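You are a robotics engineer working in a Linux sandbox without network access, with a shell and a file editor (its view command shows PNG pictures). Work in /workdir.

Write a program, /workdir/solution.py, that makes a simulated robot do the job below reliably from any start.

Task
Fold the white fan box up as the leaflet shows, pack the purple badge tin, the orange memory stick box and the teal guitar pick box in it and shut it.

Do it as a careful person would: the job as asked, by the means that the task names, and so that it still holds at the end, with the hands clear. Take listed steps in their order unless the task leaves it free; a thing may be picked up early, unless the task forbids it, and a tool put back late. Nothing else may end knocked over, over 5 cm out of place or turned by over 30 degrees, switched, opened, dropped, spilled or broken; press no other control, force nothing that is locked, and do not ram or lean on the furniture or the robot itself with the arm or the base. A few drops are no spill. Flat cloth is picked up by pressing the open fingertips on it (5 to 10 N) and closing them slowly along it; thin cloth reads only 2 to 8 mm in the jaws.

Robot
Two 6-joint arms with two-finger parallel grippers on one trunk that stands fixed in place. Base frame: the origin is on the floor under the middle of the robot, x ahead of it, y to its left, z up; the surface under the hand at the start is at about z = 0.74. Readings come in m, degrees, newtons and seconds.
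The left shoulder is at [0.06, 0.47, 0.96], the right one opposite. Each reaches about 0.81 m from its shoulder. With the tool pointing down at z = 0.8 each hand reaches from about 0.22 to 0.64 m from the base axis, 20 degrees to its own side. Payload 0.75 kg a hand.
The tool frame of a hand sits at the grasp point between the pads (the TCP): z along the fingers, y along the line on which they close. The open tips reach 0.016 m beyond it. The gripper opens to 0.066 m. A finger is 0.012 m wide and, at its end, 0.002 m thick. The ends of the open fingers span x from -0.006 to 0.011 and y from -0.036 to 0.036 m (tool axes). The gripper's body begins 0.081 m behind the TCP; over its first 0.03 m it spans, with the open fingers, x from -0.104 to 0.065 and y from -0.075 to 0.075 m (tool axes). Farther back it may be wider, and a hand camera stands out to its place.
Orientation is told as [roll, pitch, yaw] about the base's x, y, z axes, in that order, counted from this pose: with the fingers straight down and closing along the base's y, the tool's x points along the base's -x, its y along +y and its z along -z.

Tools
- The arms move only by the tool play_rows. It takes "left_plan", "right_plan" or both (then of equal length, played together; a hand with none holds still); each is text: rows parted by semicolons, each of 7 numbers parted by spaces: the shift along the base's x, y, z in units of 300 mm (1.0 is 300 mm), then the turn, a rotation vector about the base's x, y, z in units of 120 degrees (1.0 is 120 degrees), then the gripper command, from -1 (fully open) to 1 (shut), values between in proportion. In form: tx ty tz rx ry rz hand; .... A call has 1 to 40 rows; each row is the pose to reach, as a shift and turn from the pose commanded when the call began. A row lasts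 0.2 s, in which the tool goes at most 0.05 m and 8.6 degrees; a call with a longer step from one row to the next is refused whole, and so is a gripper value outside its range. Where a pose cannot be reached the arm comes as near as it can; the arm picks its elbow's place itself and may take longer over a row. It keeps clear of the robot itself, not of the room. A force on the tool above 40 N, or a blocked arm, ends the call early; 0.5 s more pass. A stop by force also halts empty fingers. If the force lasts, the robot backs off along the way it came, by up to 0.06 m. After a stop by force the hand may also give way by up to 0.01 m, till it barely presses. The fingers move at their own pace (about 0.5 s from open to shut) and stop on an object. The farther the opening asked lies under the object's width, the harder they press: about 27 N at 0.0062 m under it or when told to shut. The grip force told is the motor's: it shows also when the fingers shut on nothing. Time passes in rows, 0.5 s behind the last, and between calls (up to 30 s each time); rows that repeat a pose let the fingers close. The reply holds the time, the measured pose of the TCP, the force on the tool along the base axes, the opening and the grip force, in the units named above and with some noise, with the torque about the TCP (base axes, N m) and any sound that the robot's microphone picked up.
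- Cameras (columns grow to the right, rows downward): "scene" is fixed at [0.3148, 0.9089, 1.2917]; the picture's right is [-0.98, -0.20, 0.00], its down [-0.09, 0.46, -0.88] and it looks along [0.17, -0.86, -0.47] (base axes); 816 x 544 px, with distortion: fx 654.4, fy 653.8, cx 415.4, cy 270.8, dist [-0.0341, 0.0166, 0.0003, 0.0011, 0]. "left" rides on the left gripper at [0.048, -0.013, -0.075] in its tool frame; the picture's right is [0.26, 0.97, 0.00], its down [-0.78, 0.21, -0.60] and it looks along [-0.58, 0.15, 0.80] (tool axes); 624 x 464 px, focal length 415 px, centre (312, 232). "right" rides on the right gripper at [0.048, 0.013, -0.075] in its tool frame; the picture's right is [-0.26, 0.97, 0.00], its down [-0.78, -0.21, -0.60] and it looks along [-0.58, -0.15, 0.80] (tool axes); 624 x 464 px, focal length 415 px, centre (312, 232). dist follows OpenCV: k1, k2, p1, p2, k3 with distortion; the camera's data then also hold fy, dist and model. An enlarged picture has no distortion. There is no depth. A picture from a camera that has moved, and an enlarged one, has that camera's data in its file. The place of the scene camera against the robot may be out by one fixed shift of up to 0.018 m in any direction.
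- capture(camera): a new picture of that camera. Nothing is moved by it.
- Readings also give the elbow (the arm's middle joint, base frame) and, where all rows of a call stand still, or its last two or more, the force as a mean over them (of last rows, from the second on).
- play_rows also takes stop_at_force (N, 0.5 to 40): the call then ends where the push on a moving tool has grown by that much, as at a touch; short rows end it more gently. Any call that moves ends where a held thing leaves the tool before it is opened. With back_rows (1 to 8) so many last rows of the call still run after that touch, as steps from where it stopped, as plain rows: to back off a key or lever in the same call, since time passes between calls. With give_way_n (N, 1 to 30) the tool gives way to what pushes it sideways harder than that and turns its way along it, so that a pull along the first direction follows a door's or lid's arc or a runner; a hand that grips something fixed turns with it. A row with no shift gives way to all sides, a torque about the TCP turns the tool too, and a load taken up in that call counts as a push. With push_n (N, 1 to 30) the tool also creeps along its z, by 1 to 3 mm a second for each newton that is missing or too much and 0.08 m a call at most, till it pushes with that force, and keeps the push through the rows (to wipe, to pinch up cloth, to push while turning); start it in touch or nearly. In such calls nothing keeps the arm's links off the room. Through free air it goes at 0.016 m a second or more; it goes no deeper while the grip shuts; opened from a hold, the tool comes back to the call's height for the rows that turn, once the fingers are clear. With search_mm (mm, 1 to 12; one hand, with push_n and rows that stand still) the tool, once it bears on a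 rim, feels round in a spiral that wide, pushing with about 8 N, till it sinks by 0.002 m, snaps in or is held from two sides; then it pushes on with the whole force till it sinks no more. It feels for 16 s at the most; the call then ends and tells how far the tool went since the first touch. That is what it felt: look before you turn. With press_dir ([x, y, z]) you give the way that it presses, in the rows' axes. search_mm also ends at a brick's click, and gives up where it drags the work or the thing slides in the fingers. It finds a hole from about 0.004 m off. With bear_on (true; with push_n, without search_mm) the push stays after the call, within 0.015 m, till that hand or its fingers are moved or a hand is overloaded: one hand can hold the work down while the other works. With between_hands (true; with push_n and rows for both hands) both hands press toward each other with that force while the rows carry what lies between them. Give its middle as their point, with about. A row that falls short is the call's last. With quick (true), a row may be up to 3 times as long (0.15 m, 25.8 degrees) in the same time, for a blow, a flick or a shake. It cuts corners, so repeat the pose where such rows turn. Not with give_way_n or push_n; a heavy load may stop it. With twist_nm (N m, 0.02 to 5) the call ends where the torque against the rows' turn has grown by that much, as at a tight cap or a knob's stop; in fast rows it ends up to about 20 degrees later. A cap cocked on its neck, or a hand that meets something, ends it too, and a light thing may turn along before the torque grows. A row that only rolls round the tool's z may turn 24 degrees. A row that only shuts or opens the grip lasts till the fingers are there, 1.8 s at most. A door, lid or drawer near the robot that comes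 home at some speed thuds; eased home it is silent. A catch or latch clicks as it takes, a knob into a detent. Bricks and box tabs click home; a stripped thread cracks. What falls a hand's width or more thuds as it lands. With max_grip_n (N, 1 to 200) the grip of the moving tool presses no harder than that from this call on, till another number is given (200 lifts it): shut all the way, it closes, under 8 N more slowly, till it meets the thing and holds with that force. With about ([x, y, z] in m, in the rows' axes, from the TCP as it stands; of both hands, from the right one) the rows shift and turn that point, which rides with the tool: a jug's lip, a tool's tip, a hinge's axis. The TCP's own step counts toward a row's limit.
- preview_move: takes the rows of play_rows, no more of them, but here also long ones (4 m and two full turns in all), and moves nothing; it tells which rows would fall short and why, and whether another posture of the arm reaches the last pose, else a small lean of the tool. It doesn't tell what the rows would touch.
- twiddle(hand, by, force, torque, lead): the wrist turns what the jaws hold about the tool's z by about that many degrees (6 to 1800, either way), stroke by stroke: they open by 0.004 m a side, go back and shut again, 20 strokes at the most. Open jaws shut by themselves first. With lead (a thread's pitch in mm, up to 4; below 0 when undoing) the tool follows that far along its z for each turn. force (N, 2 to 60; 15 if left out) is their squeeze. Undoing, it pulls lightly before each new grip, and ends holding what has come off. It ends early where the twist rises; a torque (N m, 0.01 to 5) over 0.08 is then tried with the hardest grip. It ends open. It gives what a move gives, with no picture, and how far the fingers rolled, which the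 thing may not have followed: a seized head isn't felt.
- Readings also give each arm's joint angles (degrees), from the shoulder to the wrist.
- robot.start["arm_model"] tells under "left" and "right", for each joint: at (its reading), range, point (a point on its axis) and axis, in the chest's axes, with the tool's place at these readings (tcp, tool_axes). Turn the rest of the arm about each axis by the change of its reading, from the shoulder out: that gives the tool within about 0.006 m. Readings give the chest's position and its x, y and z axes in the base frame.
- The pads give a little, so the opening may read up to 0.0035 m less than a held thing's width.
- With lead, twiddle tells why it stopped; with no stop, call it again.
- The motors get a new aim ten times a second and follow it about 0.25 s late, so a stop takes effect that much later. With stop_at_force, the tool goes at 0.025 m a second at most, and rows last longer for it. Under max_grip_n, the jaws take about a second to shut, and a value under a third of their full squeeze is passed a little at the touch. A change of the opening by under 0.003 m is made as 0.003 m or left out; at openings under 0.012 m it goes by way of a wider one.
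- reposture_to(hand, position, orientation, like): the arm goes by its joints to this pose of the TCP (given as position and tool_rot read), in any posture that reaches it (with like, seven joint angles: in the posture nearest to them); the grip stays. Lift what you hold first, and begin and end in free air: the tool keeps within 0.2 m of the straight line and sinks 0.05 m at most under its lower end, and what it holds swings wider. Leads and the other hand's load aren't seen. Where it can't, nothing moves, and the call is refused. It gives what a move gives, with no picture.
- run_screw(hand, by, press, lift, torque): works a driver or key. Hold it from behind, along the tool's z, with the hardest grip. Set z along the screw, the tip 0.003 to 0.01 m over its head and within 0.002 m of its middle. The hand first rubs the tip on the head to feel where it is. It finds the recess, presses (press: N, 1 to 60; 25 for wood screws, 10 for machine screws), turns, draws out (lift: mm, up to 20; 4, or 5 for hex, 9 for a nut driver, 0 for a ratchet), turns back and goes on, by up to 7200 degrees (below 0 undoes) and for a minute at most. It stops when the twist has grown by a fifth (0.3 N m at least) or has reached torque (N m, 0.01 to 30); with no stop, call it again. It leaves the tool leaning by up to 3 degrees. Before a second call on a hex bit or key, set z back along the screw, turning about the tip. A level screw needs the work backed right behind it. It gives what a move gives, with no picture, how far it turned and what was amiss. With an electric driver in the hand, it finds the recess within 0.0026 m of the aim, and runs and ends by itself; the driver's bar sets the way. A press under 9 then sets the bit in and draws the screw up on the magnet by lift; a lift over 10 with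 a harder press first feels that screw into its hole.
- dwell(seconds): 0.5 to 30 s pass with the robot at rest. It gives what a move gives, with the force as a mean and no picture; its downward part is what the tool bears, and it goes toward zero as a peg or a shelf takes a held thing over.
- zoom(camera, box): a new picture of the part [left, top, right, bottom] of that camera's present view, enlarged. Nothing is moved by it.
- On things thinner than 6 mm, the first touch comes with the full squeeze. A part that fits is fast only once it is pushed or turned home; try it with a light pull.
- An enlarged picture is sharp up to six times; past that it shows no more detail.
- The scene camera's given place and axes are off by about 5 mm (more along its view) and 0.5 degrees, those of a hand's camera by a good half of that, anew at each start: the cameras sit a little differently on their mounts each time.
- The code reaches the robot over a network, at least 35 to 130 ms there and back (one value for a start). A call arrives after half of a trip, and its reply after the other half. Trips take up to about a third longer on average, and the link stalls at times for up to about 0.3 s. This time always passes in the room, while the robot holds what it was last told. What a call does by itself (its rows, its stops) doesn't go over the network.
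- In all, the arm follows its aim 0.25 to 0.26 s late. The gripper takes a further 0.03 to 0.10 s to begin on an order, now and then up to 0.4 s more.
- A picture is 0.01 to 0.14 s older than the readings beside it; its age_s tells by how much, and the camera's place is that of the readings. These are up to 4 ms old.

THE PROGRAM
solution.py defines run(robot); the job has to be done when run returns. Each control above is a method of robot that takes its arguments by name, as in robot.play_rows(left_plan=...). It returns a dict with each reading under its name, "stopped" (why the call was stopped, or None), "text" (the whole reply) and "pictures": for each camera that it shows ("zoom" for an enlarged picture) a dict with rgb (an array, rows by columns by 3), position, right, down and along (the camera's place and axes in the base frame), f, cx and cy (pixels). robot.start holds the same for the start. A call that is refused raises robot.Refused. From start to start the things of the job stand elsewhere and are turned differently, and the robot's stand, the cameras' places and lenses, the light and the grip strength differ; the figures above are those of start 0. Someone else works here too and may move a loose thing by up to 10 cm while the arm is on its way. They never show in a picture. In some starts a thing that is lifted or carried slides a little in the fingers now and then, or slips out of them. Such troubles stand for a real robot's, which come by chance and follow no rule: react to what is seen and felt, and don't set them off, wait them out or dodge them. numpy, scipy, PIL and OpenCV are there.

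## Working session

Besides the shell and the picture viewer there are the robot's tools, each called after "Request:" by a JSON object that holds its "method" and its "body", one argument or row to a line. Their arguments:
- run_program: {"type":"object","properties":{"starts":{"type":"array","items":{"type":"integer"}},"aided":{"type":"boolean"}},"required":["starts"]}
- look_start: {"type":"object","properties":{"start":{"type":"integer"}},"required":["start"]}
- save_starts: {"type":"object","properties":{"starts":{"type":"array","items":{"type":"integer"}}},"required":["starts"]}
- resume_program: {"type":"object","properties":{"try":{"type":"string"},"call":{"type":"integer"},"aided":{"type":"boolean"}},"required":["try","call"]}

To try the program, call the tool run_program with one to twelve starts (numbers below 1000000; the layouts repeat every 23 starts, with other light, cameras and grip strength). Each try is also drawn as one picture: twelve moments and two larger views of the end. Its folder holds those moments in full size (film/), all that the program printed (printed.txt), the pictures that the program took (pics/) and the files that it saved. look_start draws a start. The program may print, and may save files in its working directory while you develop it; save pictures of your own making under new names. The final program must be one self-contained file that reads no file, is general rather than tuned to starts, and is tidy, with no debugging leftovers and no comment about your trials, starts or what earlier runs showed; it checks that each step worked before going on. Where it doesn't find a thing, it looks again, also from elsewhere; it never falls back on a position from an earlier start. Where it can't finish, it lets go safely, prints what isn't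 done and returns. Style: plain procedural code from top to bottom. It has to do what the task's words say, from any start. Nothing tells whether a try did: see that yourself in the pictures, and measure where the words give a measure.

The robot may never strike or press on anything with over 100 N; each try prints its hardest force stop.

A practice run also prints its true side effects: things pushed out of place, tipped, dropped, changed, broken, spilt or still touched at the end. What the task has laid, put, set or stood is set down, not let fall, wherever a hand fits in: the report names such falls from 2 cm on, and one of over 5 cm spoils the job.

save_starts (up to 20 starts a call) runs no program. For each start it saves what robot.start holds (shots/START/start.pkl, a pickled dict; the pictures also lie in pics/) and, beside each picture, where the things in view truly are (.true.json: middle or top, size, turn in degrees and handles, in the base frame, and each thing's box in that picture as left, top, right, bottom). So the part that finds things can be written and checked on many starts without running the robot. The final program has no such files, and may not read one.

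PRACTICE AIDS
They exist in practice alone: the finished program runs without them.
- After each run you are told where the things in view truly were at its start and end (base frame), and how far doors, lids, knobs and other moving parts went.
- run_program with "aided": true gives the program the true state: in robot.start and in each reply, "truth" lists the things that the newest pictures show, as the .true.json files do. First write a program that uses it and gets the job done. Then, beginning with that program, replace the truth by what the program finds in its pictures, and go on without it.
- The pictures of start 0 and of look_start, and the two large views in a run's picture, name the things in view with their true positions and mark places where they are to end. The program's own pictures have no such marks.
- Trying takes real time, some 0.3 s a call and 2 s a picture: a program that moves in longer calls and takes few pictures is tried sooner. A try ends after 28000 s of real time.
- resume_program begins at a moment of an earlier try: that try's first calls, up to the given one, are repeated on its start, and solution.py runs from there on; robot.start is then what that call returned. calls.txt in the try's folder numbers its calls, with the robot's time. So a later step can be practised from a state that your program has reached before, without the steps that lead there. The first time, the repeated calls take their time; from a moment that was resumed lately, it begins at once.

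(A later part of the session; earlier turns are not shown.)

```bash
cd /workdir; cat src/a_arm.py
```

```text
"""Fold the fan box from its flat blank, pack three goods in it and shut it.

The blank is modelled as panels joined by creases. The model is fitted to the edges in the cameras' pictures, first to
calibrate the arms and then after every fold, to see where the box lies and how far each crease has sprung back.
Lengths are in metres and angles in degrees; a pose is a 4 x 4 matrix; h names a hand and q its joint angles.
"""
import re
from contextlib import suppress

import numpy as np
import cv2
from scipy.optimize import least_squares
from scipy.spatial.transform import Rotation

UP = np.array([0.0, 0.0, 1.0])
DOWN = np.diag([-1.0, 1.0, -1.0])
HANDS = ('left', 'right')
TABLE = 0.74
OPEN = 0.066
TIP = 0.016
BAR = (.175, .834)  # front and top of the robot's bar that carries the shoulders
JOINTS = [0, 1, 3, 4, 5, 6]
SOFTNESS = np.array([.9, .26, .25, 1.0, .9, 4.0])  # degrees that each joint gives under 1 N m
FELT_SOFTNESS = np.array([.65, .28, .21, .73, .25, 2.3])  # the same, under 1 N m of the force reading
STATE = {}
ARM = {h: {} for h in HANDS}


class Stuck(Exception):
    """A step could not be done."""


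class Moved(Exception):
    """A thing is not where it was last seen."""


# ---------------------------------------------------------------- poses

def sin(deg):
    return np.sin(np.radians(deg))


def cos(deg):
    return np.cos(np.radians(deg))


def unit(v):
    return np.asarray(v, float) / np.linalg.norm(v)


def exp(w):
    return cv2.Rodrigues(np.asarray(w, float))[0]


def log(R):
    return Rotation.from_matrix(R).as_rotvec()


def rot(axis, deg):
    return exp(unit(axis) * np.radians(deg))


def pose(p=(0, 0, 0), R=np.eye(3)):
    T = np.eye(4)
    T[:3, :3], T[:3, 3] = R, p
    return T


def inv(T):
    return pose(-T[:3, :3].T @ T[:3, 3], T[:3, :3].T)


def apply(T, X):
    return np.asarray(X, float) @ T[:3, :3].T + T[:3, 3]


def turn_about(point, axis, deg):
    R = rot(axis, deg)
    return pose(np.asarray(point, float) - R @ point, R)


def between(A, B, t):
    return pose(A[:3, 3] + (B[:3, 3] - A[:3, 3]) * t, exp(log(B[:3, :3] @ A[:3, :3].T) * t) @ A[:3, :3])


def lifted(T, height):
    return pose(height * UP) @ T


def heading(v):
    return np.degrees(np.arctan2(v[1], v[0]))


def apart(A, B):
    """Distance and angle in degrees between two poses."""
    return np.linalg.norm(A[:3, 3] - B[:3, 3]), np.degrees(np.linalg.norm(log(A[:3, :3] @ B[:3, :3].T)))


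def axes(z, y):
    """Tool orientation with the fingers along z, closing along y."""
    z = unit(z)
    y = unit(np.asarray(y, float) - z * np.dot(y, z))
    return np.column_stack([np.cross(y, z), y, z])


# ---------------------------------------------------------------- arms

def chain(h, q):
    """Tool pose, Jacobian and joint places for joint angles q."""
    m = ARM[h]
    T, turns, points = m['chest'], [], []
    for axis, point, angle in zip(m['axis'], m['point'], q - m['at']):
        turns.append(T[:3, :3] @ axis)
        points.append(T[:3, :3] @ point + T[:3, 3])
        R = exp(axis * np.radians(angle))
        T = T @ pose(point - R @ point, R)
    T = T @ m['tool']
    turns, points = np.array(turns), np.array(points)
    return T, np.vstack([np.cross(turns, T[:3, 3] - points).T, turns.T]), points


def fk(h, q):
    return chain(h, q)[0]


def ik(h, T, q):
    """Joint angles near q for tool pose T, or None."""
    q = np.array(q, float)
    for _ in range(40):
        F, J, _ = chain(h, q)
        e = np.r_[T[:3, 3] - F[:3, 3], cv2.Rodrigues(T[:3, :3] @ F[:3, :3].T)[0].ravel()]
        if np.abs(e).max() < 2e-5:
            return q
        d = np.degrees(np.linalg.solve(J.T @ J + 1e-6 * np.eye(6), J.T @ e))
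        q += d * min(1, 25 / np.abs(d).max())
    return None


def joint_room(h, q):
    """Degrees left to the nearest joint limit or singular posture; below 0 if q is not usable."""
    if q is None:
        return -99.0
    low, high = ARM[h]['range'].T
    return min((q - low - 6).min(), (high - 6 - q).min(), q[2] - 22, 158 - q[2], abs(q[4]) - 8)


def postures(h, T):
    """The usable elbow-up joint angles for tool pose T."""
    found = []
    wrist = T[:3, 3] - .2 * T[:3, 2] - shoulder(h)
    if not .12 < np.linalg.norm(wrist) < .59:
        return found
    waist = heading(wrist) * ARM[h]['axis'][0][2]
    for roll in (-90, 90):
        q = ik(h, T, [waist, 25, 90, 0, 60, roll])
        if q is not None:
            break
    if q is not None:
        for flip in (q, q * [1, 1, 1, 1, -1, 1] + [0, 0, 0, 180, 0, 180]):
            flip = (flip + 180) % 360 - 180
            if joint_room(h, flip) > 0:
                found.append(flip)
    return found


def weight_torque(h, q):
    """The torque of the arm's own weight on each joint."""
    T, J, points = chain(h, q)
    masses = ((1, .8, (points[1] + points[2]) / 2), (2, .6, (points[2] + points[4]) / 2),
              (4, .9, points[4] + .08 * T[:3, 2]), (5, .1, points[4] + .09 * T[:3, 2] - .07 * T[:3, 0]))
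    return np.array([sum(np.cross(c - points[j], -9.81 * m * UP) @ J[3:, j] for k, m, c in masses if k >= j)
                     for j in range(6)])


def servo_error(h, q):
    """Per joint, in degrees: how far it sags under the arm's weight, and how far friction makes it trail."""
    g = weight_torque(h, q)
    return g * [0, -.11, -.11, .3, -.15, -4], np.array([.18, .27 + .07 * abs(g[1]), .38, .18, .22, .15])


def read_pose(h):
    r = STATE['reply']
    return pose(r[h + '_position'], Rotation.from_euler('xyz', r[h + '_tool_rot'], degrees=True).as_matrix() @ DOWN)


def read_joints(h):
    q = np.array(STATE['reply'][h + '_joint angles'])[JOINTS]
    fine = ik(h, read_pose(h), q)
    return q if fine is None or np.abs(fine - q).max() > .5 else fine


def joints(h):
    """The true joint angles: those read, with the calibrated offsets."""
    return read_joints(h) + ARM[h]['offset']


def tool(h):
    return fk(h, joints(h))


def aim(h):
    """The tool pose in which the last plan ended."""
    return fk(h, ARM[h]['q'])


def force(h):
    return np.array(STATE['reply'].get(h + '_mean force', STATE['reply'][h + '_ft_force']))


def opening(h):
    return STATE['reply'][h + '_finger_gap']


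def felt_command(h):
    """The command under which the arm would be where it is and bear the load that it feels."""
    q, reply = read_joints(h), STATE['reply']
    torques = chain(h, q)[1].T @ np.r_[reply[h + '_ft_force'], reply[h + '_wrist_torque']]
    return fk(h, q + servo_error(h, q)[0] - FELT_SOFTNESS * torques)


def set_up(robot):
    start = robot.start
    STATE.update(robot=robot, reply=start, scene=start['pictures']['scene'], clicked=False)
    for h in HANDS:
        m = start['arm_model'][h]
        ARM[h].update({k: np.array(m[k], float)[JOINTS] for k in ('at', 'range', 'point', 'axis')})
        ARM[h].update(chest=pose(start['chest position'], np.array(start['chest axes']).T),
                      tool=pose(m['tcp'], exp(log(np.array(m['tool_axes']).T))),
                      offset=np.zeros(6), gap=OPEN, push=np.zeros(3), load=[])
        ARM[h]['axis'] /= np.linalg.norm(ARM[h]['axis'], axis=1)[:, None]
        ARM[h]['q'] = read_joints(h)
        ARM[h]['sent'] = felt_command(h)


def send(plans, **options):
    """Play rows given as commanded poses and openings. False if the call ended early."""
    rows = {}
    for h, plan in plans.items():
        last = ARM[h]['sent']
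        rows[h + '_plan'] = ';'.join(' '.join('%.6f' % x for x in np.r_[
            (T[:3, 3] - last[:3, 3]) / .3, np.degrees(log(T[:3, :3] @ last[:3, :3].T)) / 120,
            np.clip(1 - 2 * gap / OPEN, -1, 1)]) for T, gap in plan)
    reply = STATE['reply'] = STATE['robot'].play_rows(**rows, **options)
    ended = bool(reply['stopped']) or 'out of reach' in reply['text']
    STATE['clicked'] |= 'click' in reply['text']
    for h, plan in plans.items():
        ARM[h]['sent'], ARM[h]['gap'] = plan[-1]
    for h in HANDS:
        # A stop makes the robot drop both hands' commands; so does an overload, which shows only in the lost push.
        sent, felt, here = ARM[h]['sent'], felt_command(h), read_pose(h)
        slack = apart(felt, sent)[0] > .018 and apart(felt, here)[0] < .5 * apart(sent, here)[0]
        if reply['stopped'] or (ended and h in plans) or (slack and ARM[h]['push'][2] < -5):
            if not ended: print('SILENT', h, (1000 * (felt_command(h) - ARM[h]['sent'])[:3, 3]).round())  # DEV
            ARM[h].update(sent=felt, q=joints(h), push=np.zeros(3), lost=True)
    CALLS.append((ncall(), {h: (ARM[h]['sent'], read_pose(h), force(h)) for h in HANDS}, reply['text'], list(plans), options))  # DEV
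    for l in reply['text'].split('\n'):  # DEV
        if not l.startswith(('stopped', 'left', 'right', 'chest', 'time', 'stops so')):  # DEV
            print('TEXT', l[:150])  # DEV
    if ended:  # DEV
        print('ENDED', str(reply['stopped'])[:STATE.get('verb', 70)])  # DEV
    return not ended


def play(plans, push=(0, 0, 0), despite='held thing left', **options):
    """Take the hands through lists of (true joint angles, opening), making up for sag and friction. With push the
    commands lie so far beyond that the fingertips press with that force on what they touch. After the kind of stop
    named in despite, such as that for card which springs off the fingers, the plan is taken up again, four times at
    most. False if it ended early."""
    count = max(len(p) for p in plans.values())
    commands = {h: [(ARM[h]['sent'], ARM[h]['gap'])] * count for h in HANDS}
    for h, plan in plans.items():
        press = np.array(push.get(h, (0, 0, 0)) if isinstance(push, dict) else push, float)
        before, way = (ARM[h]['q'], ARM[h].get('way', 0)) if ARM[h]['push'].any() else (joints(h), np.zeros(6))
        commands[h] = []
        for i, (q, gap) in enumerate(plan + plan[-1:] * (count - len(plan))):
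            if np.abs(q - before).max() > 1e-3:
                way = np.clip((q - before) / .06, -1, 1)
            sag, friction = servo_error(h, q)
            T, J, _ = chain(h, q)
            load = ARM[h]['push'] + (press - ARM[h]['push']) * min((i + 1) / min(count, 3), 1)
            give = SOFTNESS * (J.T @ np.r_[load, np.cross(T[:3, 2] * TIP, load)])
            commands[h].append((fk(h, q - ARM[h]['offset'] + sag + way * friction + give), gap))
            before = q
        ARM[h].update(q=before, way=way, push=press)
    goal = {h: {k: ARM[h][k] for k in ('q', 'push')} for h in HANDS}
    at, moving, carry_on = 0, list(plans), 4
    while at < count:
        rows, steps = {h: [] for h in moving}, []
        for i in range(at, count):
            last = {h: rows[h][-1][0] if rows[h] else ARM[h]['sent'] for h in moving}
            n = max(int(max(np.divide(apart(last[h], commands[h][i][0]), (.05, 8.6))) / .97) + 1 for h in moving)
            if len(steps) + n > 40:
                break
            steps += [i] * n
            for h in moving:
                rows[h] += [(between(last[h], commands[h][i][0], (k + 1) / n), commands[h][i][1]) for k in range(n)]
        if send(rows, **options):
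            at = steps[-1] + 1
        elif carry_on and re.search(despite, STATE['reply']['stopped'] or ''):
            row = re.search(r'row (\d+)', STATE['reply']['stopped'])
            at, carry_on = steps[min(max(int(row[1]) - 2, 0), len(steps) - 1)] if row else steps[-1], carry_on - 1
            moving = [h for h in HANDS if h in plans or goal[h]['push'].any()]
        else:
            return False
    for h in moving:
        ARM[h].update(goal[h])
    return True


def line(h, poses, gap=None, step=.03, turn=6.5, start=None):
    """A plan along straight lines through these tool poses."""
    q = ARM[h]['q'] if start is None else start
    A, plan = fk(h, q), []
    for B in poses:
        n = int(max(np.divide(apart(A, B), (step, turn))) + .999) or 1
        for i in range(n):
            q = ik(h, between(A, B, (i + 1) / n), q)
            if joint_room(h, q) < -4:
                raise Stuck('the %s arm does not reach' % h)
            plan.append((q, ARM[h]['gap'] if gap is None else gap))
        A = B
    return plan


def swing(h, goal, gap=None, start=None):
    """A plan straight through joint space."""
    q = ARM[h]['q'] if start is None else start
    way = [fk(h, q + (goal - q) * t) for t in np.linspace(0, 1, 9)]
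    n = int(8 * max(max(np.divide(apart(A, B), (.04, 8))) for A, B in zip(way, way[1:]))) + 1
    return [(q + (goal - q) * (i + 1) / n, ARM[h]['gap'] if gap is None else gap) for i in range(n)]


def move(h, poses, gap=None, step=.03, turn=6.5, **options):
    return play({h: line(h, poses, gap, step, turn)}, **options)


def grip(h, gap, **options):
    return send({h: [(ARM[h]['sent'], gap)]}, **options)


def settle(h, tolerance=.0007, tries=3):
    """Nudge the command until the hand is where it is meant to be."""
    for _ in range(tries):
        off = ARM[h]['q'] - joints(h)
        if np.linalg.norm(apply(aim(h), TIP * UP) - apply(tool(h), TIP * UP)) < tolerance and np.abs(off).max() < .6:
            return
        sag, friction = servo_error(h, ARM[h]['q'])
        rest = read_joints(h) + sag
        lead = ik(h, ARM[h]['sent'], rest) - rest
        way = np.sign(off) * (np.abs(off) > .04)
        lead = np.where(way == 0, lead, way * np.maximum(way * lead, .85 * friction) + off)
        send({h: [(fk(h, rest + lead), ARM[h]['gap'])]})


def resync(h):
    """Make the commanded pose known again by giving it outright, in free air."""
    T = felt_command(h)
    turn = Rotation.from_matrix(T[:3, :3] @ DOWN).as_euler('xyz', degrees=True)
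    STATE['reply'] = STATE['robot'].reposture_to(hand=h, position=T[:3, 3].tolist(), orientation=turn.tolist(),
                                                 like=STATE['reply'][h + '_joint angles'])
    ARM[h].update(sent=T, q=joints(h), lost=False)


def shoulder(h):
    return apply(ARM[h]['chest'], ARM[h]['point'][1])


def lowest(h, q):
    """Height of the hand's lowest part over the table."""
    return np.vstack(arm_bodies(h, q, ARM[h]['gap'])[:6])[:, 2].min() - TABLE


def off_bar(h, q):
    """How far the hand keeps from the robot's bar."""
    return np.linalg.norm(np.maximum(np.vstack(arm_bodies(h, q, OPEN)[:6])[:, ::2] - BAR, 0), axis=1).min()


def room_along(h, q, poses):
    """The least joint room on the way through these poses, less something for wide swings of the wrist."""
    try:
        way = np.array([q] + [p for p, _ in line(h, poses, step=.04, turn=10, start=q)])
    except Stuck:
        return -99.0
    return min(min(joint_room(h, p) for p in way), 25) - max(np.abs(np.diff(way, axis=0)).max(initial=0) - 20, 0)


def choose(h, options):
    """Of several lists of poses, the one that the arm follows best: its index and first joint angles."""
    rated = [(room_along(h, q, poses[1:]), -np.abs(q - ARM[h]['q']).max(), i, q)
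             for i, poses in enumerate(options) for q in postures(h, poses[0])]
    if not rated or max(r[0] for r in rated) < -3:
        raise Stuck('the %s arm does not reach' % h)
    STATE['room'] = max(rated, key=lambda r: r[0] + r[1] / 30)[0]  # DEV
    return max(rated, key=lambda r: r[0] + r[1] / 30)[2:]


def way_over(h, goal, clear):
    """Joint angles above the hand and above the goal, between which the hand stays this high over the table."""
    for extra in (0, .04, .08, .12, .16, .2):
        ends = [ik(h, lifted(fk(h, q), max(clear + extra - lowest(h, q), 0)), q) for q in (ARM[h]['q'], goal)]
        if ends[0] is not None and ends[1] is not None and min(
                lowest(h, ends[0] + (ends[1] - ends[0]) * t) for t in np.linspace(0, 1, 12)) > clear - .015:
            return ends
    raise Stuck('the %s arm finds no way' % h)


def travel(h, goal, gap=None, clear=.1):
    """Go to these joint angles over the top of the work, and check that the hand has arrived."""
    clear = max(clear, model_points(SAMPLES, BOX['angles'])[:, 2].max() + .025)
    for higher in (0, .02, .05):
        here, there = way_over(h, goal, clear + higher)
        plan = line(h, [fk(h, here)], step=.04) + swing(h, there, gap, here)
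        if ARM[h].get('lost'):
            if not play({h: plan}):
                continue
            resync(h)
            plan = []
        arrived = play({h: plan + line(h, [fk(h, goal)], gap, start=there)})
        LOG.append((h, ARM[h]['q'], joints(h), ARM[h]['way']))  # DEV
        if arrived and apart(tool(h), aim(h))[0] < .013:
            return
        print('NOT THERE', h, '%.0f' % (1000 * apart(tool(h), aim(h))[0]))  # DEV
        ARM[h]['lost'] = True
    raise Stuck('the %s arm is blocked' % h)
```

```bash
cd /workdir; cat src/d_fold.py
```

```text
# ---------------------------------------------------------------- folding

# For each flap that is pinched up: the panel whose edge the outer finger takes, and where (u, v in mm)
EDGES = {'sideL': ('sideL', -131.7, 0), 'sideR': ('sideR', 131.7, 0),
         'wingL': ('wingL', -119.2, 0), 'wingR': ('wingR', 119.2, 0),
         'inner': ('inner', 0, -164.3), 'front': ('top', 0, -121), 'tuck': ('tuck', 0, 278.7)}
HELD_BY_FRONT = ('sideL', 'sideR', 'front_earL', 'front_earR')
WALL_ROLLED, WALL_SPRUNG = dict(front=90, top=87, inner=93), dict(front=50, top=32, inner=57)
LID_SHUT, LID_SPRUNG = dict(back=89, lid=87, tuck=92), dict(back=47, lid=42, tuck=65)
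ROLL_LINE = -.035  # where along the box the left hand rolls the front wall
LID_LINE = -.025  # where along the box both hands work on the lid


def crease_frame(name, along=0.0):
    """On the underside of the parent panel at a crease: x towards the flap, y along the crease, z to the inside."""
    parent, point, axis, _, _ = PANELS[name]
    y = -np.r_[axis, 0.0]
    flat = pose(np.r_[point, 0] / 1000 + np.abs(y) * along, np.column_stack([np.cross(y, UP), y, UP]))
    return BOX['pose'] @ panel_poses({**BOX['angles'], 'top': 0})[parent] @ flat


def across(x, z, lean, gap, side, finger=-1):
    """Tool pose in a crease frame, closing across the crease and leaning inwards, with the tip of the inner (-1)
    or outer (1) finger at x, z."""
    closing = np.array([cos(lean), 0, sin(lean)])
    R = axes([sin(lean), 0, -cos(lean)], side * closing)
    return pose(np.array([x, 0, z]) - finger * closing * gap / 2 - R @ [.0025, 0, TIP], R)


def path(h, frame, steps):
    """A plan through (pose in the frame, opening) steps."""
    plan = []
    for T, gap in steps:
        plan += line(h, [frame @ T], gap, .012, 7.5, plan[-1][0] if plan else None)
    return plan


def follow(h, frame, steps, **options):
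    return play({h: path(h, frame, steps)}, **options)


def flap_gap(angle, length, anchor, lean):
    """Opening at which the outer finger touches a flap at this angle while the inner tip stands on its anchor."""
    turn = angle - lean
    to_hinge = np.array([anchor, -THICK / 2])
    if turn > 90:
        return (THICK / 2 + to_hinge @ [sin(angle), -cos(angle)]) / sin(turn)
    edge = to_hinge + length * np.array([cos(angle), sin(angle)]) + THICK / 2 * np.array([sin(angle), -cos(angle)])
    return edge @ [cos(lean), sin(lean)] - .09 * max(edge @ [-sin(lean), cos(lean)], 0)


def pinch_plan(start, goal, length, anchor, most):
    """A list of (flap angle, lean, opening) for a pinch whose inner tip stands this far from the crease."""
    first = -2.5 if start < 8 else 0
    angles = np.linspace(start, goal, int((goal - start) / 4) + 2)
    leans = np.linspace(first, most, 200)
    steps, lean = [], first
    for a in angles:
        # The edge keeps its place on the pad while it is lifted by friction; later it slides on the leaning finger.
        up_pad = length * sin(a - leans) - anchor * sin(leans)
        held = length * sin(start - first) - anchor * sin(first)
        lean = max(lean, leans[np.abs(up_pad - held).argmin()] if a < 90 else 0, most * np.clip((a - 70) / 45, -1, 1))
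        if lean >= most and a - lean < 47 and steps and steps[-1][1] >= most:
            break
        gap = flap_gap(a, length, anchor, lean)
        if a - lean > 90 and (anchor * cos(lean) < length * cos(180 - a + lean) + .002
                              or anchor * sin(lean) / sin(a - lean) < .016):
            break
        steps.append((a, lean, gap))
    return [s for i, s in enumerate(steps) if s[0] < 30 or (len(steps) - i) % 2]


def flap(name):
    """How steep and how long a flap is, from its crease to the edge that the outer finger takes."""
    panel, u, v = EDGES[name]
    T = inv(crease_frame(name)) @ BOX['pose'] @ panel_poses(BOX['angles'])[panel]
    edge = apply(T, [u / 1000, v / 1000, THICK / 2])
    return np.degrees(np.arctan2(edge[2] - THICK / 2, edge[0])), np.hypot(edge[2] - THICK / 2, edge[0])


def pinch_entry(name):
    """For a flap as it stands: its angle and length, the inner tip's distance from the crease, how much farther out
    the hand has to come down, and from which height."""
    start, length = flap(name)
    anchor = min(OPEN - .006 - length * cos(start), length - .003)
    if name != 'front':
        return start, length, anchor, .003, .02 + length * sin(start)
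    x, z = roof_point(*(BOX['angles'][k] for k in ('front', 'top', 'inner')), .0433)
    return start, length, anchor, max(x + .009 - OPEN + anchor, .005), z + .02


def pinch(h, name, goal, along=0.0, most=38):
    """One fingertip holds the card down beside the crease, the other lifts the flap and bends it towards this angle."""
    start, length, anchor, wide, height = pinch_entry(name)
    steps = pinch_plan(start, goal, length, anchor, most)
    first, (_, lean, last) = steps[0][1], steps[-1]
    frame = crease_frame(name, along)
    stages = (height, first, OPEN), (0, first, OPEN), (0, lean, last)
    i, q = choose(h, [[frame @ across(wide - anchor, z, a, g, side) for z, a, g in stages] for side in (1, -1)])
    side = (1, -1)[i]
    travel(h, q, OPEN)
    refresh(h)
    start, length, anchor, wide, height = pinch_entry(name)
    steps = pinch_plan(start, goal, length, anchor, most)
    first, low = steps[0][1], .011 + max(wide - anchor, 0) * np.tan(np.radians(min(start, 45)))
    way = (wide - anchor, height - .01), (wide - anchor, low), (-anchor, .01)
    follow(h, crease_frame(name, along), [(across(x, z, first, OPEN, side), OPEN) for x, z in way])
    refresh(h)
    frame = crease_frame(name, along)
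    tip = lambda: (0, -side * opening(h) / 2, TIP)  # DEV
    push = -(15 if start < 15 else 12 if start < 50 else 10) * UP - 3 * frame[:3, 0]
    follow(h, frame, [(across(-anchor, z, first - .5, OPEN, side), OPEN) for z in (.008, .004, THICK, THICK)],
           push=-8 * UP)
    deep = .011 if start < 50 else .006
    follow(h, frame, [(across(-anchor, THICK, first, steps[0][2], side), steps[0][2] - deep)] * 5,
           max_grip_n=10 if start < 50 else 30, push=push)
    felt = opening(h), STATE['reply'][h + '_grip_force']  # DEV
    if start < 50 and abs(opening(h) - steps[0][2]) < .007:
        anchor += opening(h) + .001 - steps[0][2]
        steps = pinch_plan(start, goal, length, anchor, most)
    squeeze = deep, .007 if start < 8 else .0045
    way = [(across(-anchor, THICK, lean, gap, side), gap - np.interp(lean, (10, 35), squeeze))
           for _, lean, gap in steps]
    done = follow(h, frame, way[1:] + way[-1:], push=push)
    say('%s %.0f>%.0f rm%.0f an%.0f (%.0f/%.0f)' % (SHORT[name], start, steps[-1][0], STATE['room'], anchor * 1000, felt[0] * 1000, felt[1]), h, tip())  # DEV
    # Ease the flap back to about where it will stay, so that it does not snap off the finger.
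    here = inv(frame) @ tool(h)
    lean, x = np.degrees(np.arcsin(here[0, 2])), apply(here, [0, -side * opening(h) / 2, TIP])[0]
    _, eased, gap = next(s for s in steps if s[0] > .6 * (steps[-1][0] - 12) - 8 or s is steps[-1])
    eased, gap = min(eased, lean), max(gap + .002, opening(h))
    way = [(lean + (eased - lean) * t, opening(h) + (gap - opening(h)) * t) for t in np.r_[0, 0, np.linspace(0, 1, 8)]]
    follow(h, frame, [(across(x, THICK, a, g, side), g) for a, g in way], push=-4 * UP * done, despite='stopped')
    if name == 'front':
        way = (0, THICK, eased), (0, .014, 0), (.012, .02, 0), (.012, .085, 0)
        follow(h, frame, [(across(x + dx, z, a, OPEN, side), OPEN) for dx, z, a in way])
    else:
        move(h, [aim(h) @ pose([0, 0, -back]) for back in (0, 0, .012, .06)], min(opening(h) + .008, OPEN))


def tilt_for(h, point):
    """How far the fingers have to point away from the shoulder to reach a place on the table."""
    return np.interp(np.hypot(*(point - shoulder(h))[:2]), (.53, .62, .7), (0, 18, 40))


def reaching(h, point, tilt=None, spin=0):
    """Tool pose with the fingertips at a point, tilted so that they point away from the shoulder."""
    tilt = tilt_for(h, point) if tilt is None else tilt
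    R = rot(UP, heading(point - shoulder(h))) @ rot([0, 1, 0], -tilt) @ rot(UP, spin) @ DOWN
    return pose(point - R @ [.0025, 0, TIP], R)


def drag(h, spot):
    """Draw the flat blank along under the fingertips until the middle of its floor is at this spot."""
    way = [reaching(h, p + THICK * UP) for p in np.linspace(BOX['pose'][:3, 3], spot, 4)]
    _, q = choose(h, [[lifted(way[0], .05)] + way])
    travel(h, q, 0)
    move(h, [lifted(way[0], .012), lifted(way[0], .003)], step=.015)
    move(h, way[:1] * 3 + way + way[-1:], step=.015, push=-7 * UP + 3 * unit(spot - BOX['pose'][:3, 3]))
    let_go(h)
    BOX['pose'] = pose(spot, BOX['pose'][:3, :3])


def nudged(turn):
    """Where the flat blank gets to when it is turned by a push on a wing."""
    return BOX['pose'] @ turn_about([0, -.105, 0], UP, turn)


def nudge(h, turn, height):
    """Turn the flat blank by pushing a wing's edge with the pad of one finger, this far clear of the table.
    False if the fingertip caught on the table."""
    s = np.sign(turn)

    def at(angle, side):
        edge = nudged(angle) @ pose([s * .1192, .19, height], rot(UP, 90 - 90 * s))
        tilt = tilt_for(h, edge[:3, 3]) * edge[:3, 1] @ unit(edge[:3, 3] - shoulder(h))
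        return edge @ pose([0, 0, .004 * abs(sin(tilt))], rot([1, 0, 0], tilt)) @ across(0, 0, -8, OPEN, side, 1)
    angles = np.linspace(-3 * s, turn, 8)
    i, q = choose(h, [[lifted(at(angles[0], side), .06)] + [at(a, side) for a in angles] for side in (1, -1)])
    travel(h, q, OPEN)
    refresh(h)
    way = [at(a, (1, -1)[i]) for a in angles]
    move(h, [lifted(way[0], .012), lifted(way[0], .004)] + way[:1] * 2, step=.012)
    free = move(h, way + way[-1:], step=.008, stop_at_force=24)
    say('nudge', h)  # DEV
    move(h, [aim(h) @ pose([0, (1, -1)[i] * .004, -.008]), lifted(aim(h), .06)])
    BOX['pose'] = nudged(turn * free)
    return free


def carry(h, goal):
    """Take the box by a side wall and slide it to this pose."""
    start = BOX['pose']
    grips = [pose([s * .0865, 0, .023 + TIP], rot(UP, spin) @ DOWN) for s in (-1, 1) for spin in (90, -90)]
    way = [between(start, goal, t) for t in np.linspace(0, 1, 5)]
    i, q = choose(h, [[lifted(start @ G, .05)] + [T @ G for T in way] for G in grips])
    travel(h, q, .04)
    refresh(h)
    start, G = BOX['pose'], grips[i]
    out = pose([np.sign(G[0, 3]) * .006, 0, 0])
    move(h, [start @ out @ G], .032, step=.015)
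    move(h, [start @ G] * 4, 0, max_grip_n=25)
    say('wall', h)  # DEV
    move(h, [between(start, goal, t) @ G for t in np.linspace(0, 1, 5)[1:]], step=.015, turn=5)
    move(h, [goal @ out @ G] * 2, .028)
    move(h, [lifted(aim(h), .06)])
    BOX['pose'] = goal
    say('carried rm%.0f' % STATE['room'], h)  # DEV


def hold_lid():
    """Press the lid's end on the table with the right hand's fingertips, and keep pressing."""
    point = apply(BOX['pose'], [0, .255, THICK])
    for spin in (90, -90):
        T = reaching('right', point, max(tilt_for('right', point) + 1, 20), spin)
        _, q = choose('right', [[lifted(T, .04), T]])
        if off_bar('right', ik('right', T, q)) > .05:
            break
    travel('right', q, .03)
    move('right', [lifted(T, .008), T], step=.01)
    move('right', [T] * 4, push=-10 * UP)
    say('hold rm%.0f' % STATE['room'], 'right')  # DEV


def let_go(h):
    if lowest(h, ARM[h]['q']) < .06:
        move(h, [aim(h)] * 2 + [lifted(aim(h), .05)])


def fold_ear(h, name, goal):
    """Take an ear between the fingers and turn it about its crease."""
    parent, point, _, outline, _ = PANELS[name]
    right, back = np.sign(outline[0][0]), np.sign(point[1])

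    def at(angle, side, up=0.0):
        ear = BOX['pose'] @ panel_poses({**BOX['angles'], parent: 86, name: angle})[name]
        R = axes([-right, 0, 0], [0, 0, side])
        tips = np.array([right * (.114 + up), point[1] / 1000 + back * .036, THICK / 2])
        return ear @ pose(tips - R @ [.0025, 0, TIP], R)
    start = BOX['angles'][name]
    angles = np.linspace(start, goal, int((goal - start) / 10) + 2)
    i, q = choose(h, [[at(start, side, .04)] + [at(a, side) for a in angles] for side in (1, -1)])
    side = (1, -1)[i]
    travel(h, q, .03, .06)
    refresh(h)
    move(h, [at(start, side)], step=.012)
    move(h, [at(start, side)] * 3, 0, max_grip_n=200)
    move(h, [at(a, side) for a in angles] + [at(goal, side)], turn=8)
    rest = .6 * (goal - 12)
    move(h, [at(a, side) for a in np.linspace(goal, rest, 6)], turn=8)
    move(h, [at(rest, side)] * 2 + [at(rest, side, .04)], .016)


def roof_point(front, top, inner, down):
    """In the front crease's frame: a point on the outside of the inner wall, this far from its crease."""
    def way(a):
        return np.array([cos(a), sin(a)])
    return (np.array([0, THICK / 2]) + .045 * way(front) + .007 * way(front + top) + down * way(front + top + inner)
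            + THICK / 2 * way(front + top + inner - 90))


def roll_plan():
    """Two lists of (inner tip's x, z, lean, opening) in the front crease's frame. The inner fingertip pushes the wall
    up by the inner wall's root; then, with the outer finger backing the wall, it folds the inner wall over and slides
    down inside."""
    rest = np.array([BOX['angles'][k] for k in ('front', 'top', 'inner')])
    upright = np.array([89, rest[1] + 7, rest[2] + 7])
    tips = [roof_point(*(rest + (upright - rest) * [t, t ** .3, t ** .3]), .007) for t in np.linspace(0, 1, 8)]
    raising = [(x, z, -40, .023) for x, z in [tips[0] + [.01, .01]] + tips]
    rolling = [(x, z, lean, (THICK / 2 + .001 - x) / cos(lean)) for x, z, lean in (
        (-.0135, .048, -39), (-.0145, .045, -37), (-.0155, .041, -32), (-.017, .036, -24),
        (-.0185, .03, -14), (-.02, .024, -4), (-.021, .018, 5))]
    return raising, rolling


def roll_front():
    """Roll the front wall over with the left hand, which ends with the double wall clamped between its fingers.
    False if it does not."""
    h, raising, rolling = 'left', *roll_plan()
    x, z, lean, gap = raising[0]
    frame = crease_frame('front', ROLL_LINE)
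    stages = [(x + .015, z + .04, lean, gap)] + (raising + rolling)[::2]
    _, q = choose(h, [[frame @ across(*s, 1) for s in stages]])
    travel(h, q, gap)
    refresh(h)
    frame = crease_frame('front', ROLL_LINE)
    tip = lambda: (0, -opening(h) / 2, TIP)  # DEV
    raising, rolling = ([(across(*s, 1), s[3]) for s in steps] for steps in roll_plan())
    follow(h, frame, raising[:1], max_grip_n=200)
    for steps, inwards, down in ((raising[1:], 2, 2), (rolling[:3], 1, 6), (rolling[3:], 1, 2)):
        done = follow(h, frame, steps, push=-inwards * frame[:3, 0] - down * UP)
        say('roll rm%.0f' % STATE['room'], h, tip())  # DEV
        if not done:
            move(h, [aim(h) @ pose([0, 0, -.08])], .026, step=.015)
            return False
    closing = np.r_[np.linspace(.022, .006, 8), 0, 0]
    follow(h, frame, [(across(.002, .02, 2, max(gap, .01), 1, 1), gap) for gap in closing])
    say('shut', h, tip())  # DEV
    BOX['angles'].update(dict.fromkeys(HELD_BY_FRONT, 89), front=90, top=60, inner=120)
    return .005 < opening(h) < .013


def haul(goals):
    """Slide the box, which the left hand holds, through these poses."""
    BOX['pose'] = BOX['pose'] @ pose([0, apply(inv(BOX['pose']) @ tool('left'), TIP * UP)[1] + .066, 0])
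    held = inv(BOX['pose']) @ aim('left')
    way = [BOX['pose']] + goals
    move('left', [between(A, B, t) @ held for A, B in zip(way, way[1:]) for t in np.linspace(0, 1, 5)[1:]],
         step=.015, turn=5)
    BOX['pose'] = pose((tool('left')[:3, 3] - aim('left')[:3, 3]) * [1, 1, 0]) @ goals[-1]
    say('hauled', 'left')  # DEV


def unclamp():
    move('left', [aim('left')] * 3, .03)
    move('left', [aim('left')] * 2 + [lifted(aim('left'), .08)], .06)


def seat_tabs():
    """The right hand presses on top of the double wall while the left eases and tightens its clamp, till the tabs
    click into their slots. False if they do not."""
    def at(z, spin):
        point = apply(BOX['pose'], [.06, -.064, z])
        return reaching('right', point, tilt_for('right', point) + 3, spin)
    i, q = choose('right', [[at(.11, spin), at(.045, spin)] for spin in (90, -90)])
    spin = (90, -90)[i]
    travel('right', q, OPEN)
    with suppress(Moved):
        refresh('right', .3)
    move('right', [at(z, spin) for z in (.1, .1, .1, .062, .056, .053)], 0, step=.012)
    move('right', [at(.051, spin)] * 4, push=-6 * UP)
    move('right', [at(.0485, spin)] * 4, push=-17 * UP)
    say('top rm%.0f gap %.0f' % (STATE['room'], 1000 * body_gap(joints('left'), joints('right'))), 'right')  # DEV
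    height, seated = tool('right')[2, 3], STATE['clicked']
    for _ in range(6):
        last = seated
        for gap in (.013, 0):
            grip('left', gap)
            seated |= STATE['clicked'] or height - tool('right')[2, 3] > .002
            print('%.1f' % (1000 * (height - tool('right')[2, 3])), end=' ')  # DEV
        if last:
            break
    say('seated %s' % seated, 'right')  # DEV
    let_go('right')
    return seated


def bend_strip(h, anchor=.003):
    """Crease the narrow strip on top of the front wall: one fingertip stands in its crease, the other turns it up."""
    reach, height = roof_point(0, BOX['angles']['top'], BOX['angles']['inner'], .0433) - [.045, 0]
    wide = min(reach + anchor + .012, OPEN)
    frame = crease_frame('top')
    stages = (height + .015, 0, wide), (0, 0, wide), (0, 45, .003)
    i, q = choose(h, [[frame @ across(-anchor, z, lean, gap, side) for z, lean, gap in stages] for side in (1, -1)])
    side = (1, -1)[i]
    tip = lambda: (0, -side * opening(h) / 2, TIP)  # DEV
    travel(h, q, wide)
    refresh(h)
    follow(h, crease_frame('top'), [(across(-anchor - .002, .01, 0, wide, side), wide)])
    refresh(h)
    frame = crease_frame('top')
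    push = -13 * UP - 5 * frame[:3, 0]
    follow(h, frame, [(across(-anchor, z, 0, wide, side), wide) for z in (.008, .004, THICK, THICK)], push=-8 * UP)
    closing = np.r_[np.linspace(wide, .012, 12), .012]
    follow(h, frame, [(across(-anchor, THICK, 0, gap, side), gap - .003) for gap in closing], push=push, max_grip_n=18)
    for leans in ((0, 5, 10), (15, 20, 25, 30), (35, 40, 45, 45)):
        way = [(across(-anchor, THICK, lean, np.interp(lean, (0, 45), (.011, .005)), side), 0) for lean in leans]
        follow(h, frame, way, push=push, max_grip_n=18 if leans[0] < 10 else 200)
    say('strip rm%.0f' % STATE['room'], h, tip())  # DEV
    easing = (45, .008), (45, .008), (38, .014), (30, .02), (20, .026), (10, .032), (5, .036)
    follow(h, frame, [(across(-anchor - .001, THICK, lean, gap, side), gap) for lean, gap in easing],
           push=-4 * UP, despite='stopped')
    move(h, [aim(h)] * 2 + [aim(h) @ pose([0, 0, -.07])])


def from_front(x, z, gap=0):
    """In the back crease's frame: the right hand's pose with its upper fingertip at x, z, and its opening."""
    return across(x, z, 38, gap, -1, 1), gap


def steady():
    """Hold the box with the right hand: one fingertip on top of the front wall, the other before it.
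    Returns how the box as the right hand sees it is shifted from where the left hand sees it."""
    way = [from_front(-.1335, z, .008) for z in (.1, .058, .053, .047)]
    _, q = choose('right', [[crease_frame('back', LID_LINE) @ T for T, _ in way]])
    travel('right', q, OPEN)
    known = BOX['pose']
    refresh('right', .3)
    shift, BOX['pose'] = BOX['pose'] @ inv(known), known
    for _ in range(4):
        frame = shift @ crease_frame('back', LID_LINE)
        grip('right', .008, max_grip_n=200)
        follow('right', frame, way)
        follow('right', frame, way[-1:] * 4, push=-8 * UP + 2 * frame[:3, 0])
        height = apply(inv(frame) @ tool('right'), [0, -opening('right') / 2, TIP])[2]
        say('steady rm%.0f z%.1f sh%s' % (STATE['room'], height * 1000, (1000 * (inv(known) @ shift @ known)[:2, 3]).round()), 'right')  # DEV
        if .0425 < height < .051:
            return shift
        follow('right', frame, [from_front(-.1335, z, .016) for z in (.05, .053, .06, .1)])
        shift = pose(frame[:3, 0] * (.005 if height < .046 else -.005)) @ shift
    raise Moved


def lift_lid():
    """Take the lid up by its tuck, so that it stays raised and a finger gets behind it."""
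    h, creases = 'left', ('back', 'lid', 'tuck')
    start = np.array([BOX['angles'][name] for name in creases])
    raised, rest = np.array([62, 26, start[2] - 13]), np.array([26, 12, start[2] - 6])

    def at(angles, side, up=0.0):
        tuck = BOX['pose'] @ panel_poses({**BOX['angles'], **dict(zip(creases, angles))})['tuck']
        return tuck @ pose([.04, .262 + up, THICK / 2], axes([0, -1, 0], [0, 0, side])) @ pose([-.0025, 0, -TIP])
    way = np.linspace(start, raised, 8)
    i, q = choose(h, [[at(start, side, .04)] + [at(a, side) for a in way] for side in (1, -1)])
    side = (1, -1)[i]
    travel(h, q, .03, .07)
    refresh(h)
    move(h, [at(start, side)], step=.012)
    move(h, [at(start, side)] * 3, 0, max_grip_n=200)
    move(h, [at(a, side) for a in way] + [at(raised, side)], step=.02)
    say('lifted rm%.0f gap %.0f' % (STATE['room'], 1000 * body_gap(joints('left'), joints('right'))), h)  # DEV
    move(h, [at(a, side) for a in np.linspace(raised, rest, 5)], step=.02)
    move(h, [at(rest, side)] * 2 + [at(rest, side, .04)], .024)
    BOX['angles'].update(back=24, lid=8)


def on_lid(back, lid, down, tuck=None):
    """In the back crease's frame: a point on the outside of the lid, or of the tuck, this far from their crease."""
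    def way(a):
        return np.array([cos(a), sin(a)])
    corner = np.array([0, THICK / 2]) + .0452 * way(back) + .1281 * way(back + lid)
    slope = back + lid + (tuck or 0)
    return corner + (down if tuck else -down) * way(slope) + THICK / 2 * way(slope - 90)


def from_behind(lid, side, clear=0.0):
    """The left hand's pose and opening with one fingertip on the lid and the other behind the upright back wall."""
    x, z = on_lid(90, lid, np.interp(lid, (63, 87), (.074, .071)))
    return across(x, z, -np.degrees(np.arccos((THICK / 2 + clear - x) / .062)), .062, side), .062


def raising_plan(side):
    """The upper fingertip gets under the lid's end, pushes it upright, slides down and presses the back wall home."""
    tips = []
    for back, lid in np.linspace((BOX['angles']['back'], BOX['angles']['lid']), (66, 24), 5):
        steep = max(back + lid, 60)
        tips.append(on_lid(back, lid, 0) - .02 * np.array([cos(steep), sin(steep)]))
    tips = [tips[0] + [.04, .007], tips[0] + [.008, -.006]] + tips
    tips += [on_lid(68, 24, .05), on_lid(70, 25, .074), on_lid(80, 35, .074)]
    return [(across(*tip, -55, .062, side), .062) for tip in tips] + [from_behind(lid, side, .005) for lid in (44, 50)]


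def too_high(h):
    return tool(h)[2, 3] - aim(h)[2, 3]


def insist(h, push, most):
    """Press harder, until the hand is as low as it is meant to be. Returns the push that this takes."""
    for _ in range(4):
        if too_high(h) < .0012 or -push[2] > most:
            break
        push = push - 600 * min(too_high(h), .005) * UP
        move(h, [aim(h)] * 3, push=push)
    return push


def shut_lid(shift):
    """The left hand folds the lid over and backs the rear wall; the right hand leaves the front wall, turns the tuck in
    and guides it down behind that wall."""
    frame = crease_frame('back', LID_LINE)
    back, front_frame = frame[:3, 0], shift @ frame
    i, q = choose('left', [[frame @ T for T, _ in raising_plan(side) + [from_behind(90, side)]] for side in (1, -1)])
    side = (1, -1)[i]
    tip = lambda: (0, -side * opening('left') / 2, TIP)  # DEV
    travel('left', ik('left', lifted(fk('left', q), .06), q), .062, .16)
    follow('left', frame, raising_plan(side), max_grip_n=200)
    say('lid rm%.0f side %d' % (STATE['room'], side), 'left', tip())  # DEV
    follow('right', front_frame, [from_front(*p) for p in (
        (-.1335, .05, .016), (-.1335, .053, .016), (-.136, .062, .016), (-.14, .064, .016), (-.163, .062, .016),
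        (-.163, .06, .016), (-.163, .055, 0), (-.162, .04, 0), (-.16, .037, 0), (-.145, .036, 0))])
    say('off', 'right')  # DEV
    push = -2 * UP - back
    follow('left', frame, [from_behind(lid, side, clear) for lid, clear in ((55, .004), (60, .002), (63, 0), (63, 0))],
           push=push)
    push = insist('left', push, 12)
    say('lid %.1f' % push[2], 'left', tip())  # DEV
    bent = BOX['angles']['tuck']
    x, z = on_lid(90, 63, .023, bent)
    follow('right', front_frame, [from_front(*p) for p in ((-.162, .045), (x - .03, z), (x - .01, z + .01))])
    say('at tuck', 'right')  # DEV
    follow('right', front_frame, [from_front(*on_lid(90, 63, .023, a)) for a in np.linspace(bent, 108, 7)],
           push=2 * back)
    say('turned', 'right')  # DEV

    def guide(lids, squeeze):
        tips = [on_lid(90, lid, np.interp(lid, (75, 79), (.023, .016)), np.interp(lid, (70, 79), (108, 102)))
                for lid in lids]
        play({'left': path('left', frame, [from_behind(lid, side) for lid in lids]),
              'right': path('right', front_frame, [from_front(*p) for p in tips])},
             push={'left': push - squeeze * (back + UP / 2), 'right': (3 + squeeze) * back})

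    # If the lid does not come down, the tuck stands on the front wall: ease the lid and squeeze the tuck farther in.
    for squeeze in (3, 6, 9):
        guide([63] * 4, squeeze)
        guide(np.r_[63, np.linspace(63, 79, 8)], squeeze)
        say('sq', 'left', tip())  # DEV
        guide([79] * 3, 0)
        harder = insist('left', push, 7)  # DEV+
        say('in', 'right'); say('%.1f' % harder[2], 'left', tip())  # DEV
        if too_high('left') < .003:
            break
        guide(np.linspace(77, 61, 7), squeeze)
    else:
        follow('right', front_frame, [from_front(x, .08) for x in (-.14, -.165)] + [from_front(-.165, .12)])
        BOX['angles'].update(LID_SPRUNG)
        follow('left', frame, raising_plan(side)[::-1])
        return
    follow('right', front_frame, [from_front(*p) for p in ((-.13, .057), (-.147, .063), (-.16, .1))])
    say('out', 'left', tip())  # DEV
    follow('left', frame, [from_behind(lid, side, .003) for lid in (82, 85, 87, 87)], push=-2 * UP, stop_at_force=18)
    say('down', 'left', tip())  # DEV
    T, gap = from_behind(87, side)
    follow('left', frame, [(pose([x, 0, z]) @ T, gap) for x, z in ((.003, .004), (.01, .015), (.01, .08))])
    BOX['angles'].update(LID_SHUT)


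def press_lid():
    """Press the lid home near its front edge. False if the fingers do not meet it there."""
    def at(z, spin):
        return BOX['pose'] @ pose([0, -.04, z + TIP], rot(UP, spin) @ DOWN)
    spins = (0, 180)
    i, q = choose('left', [[at(.1, spin), at(.047, spin)] for spin in spins])
    travel('left', q, .05)
    move('left', [at(z, spins[i]) for z in (.07, .05, .048, .048)], step=.006, push=-5 * UP, stop_at_force=22)
    say('pressed', 'left')  # DEV
    height, borne = apply(inv(BOX['pose']) @ tool('left'), TIP * UP)[2], force('left')[2]
    let_go('left')
    return bool(height < .054 and (height > .0435 or borne > 10))
```

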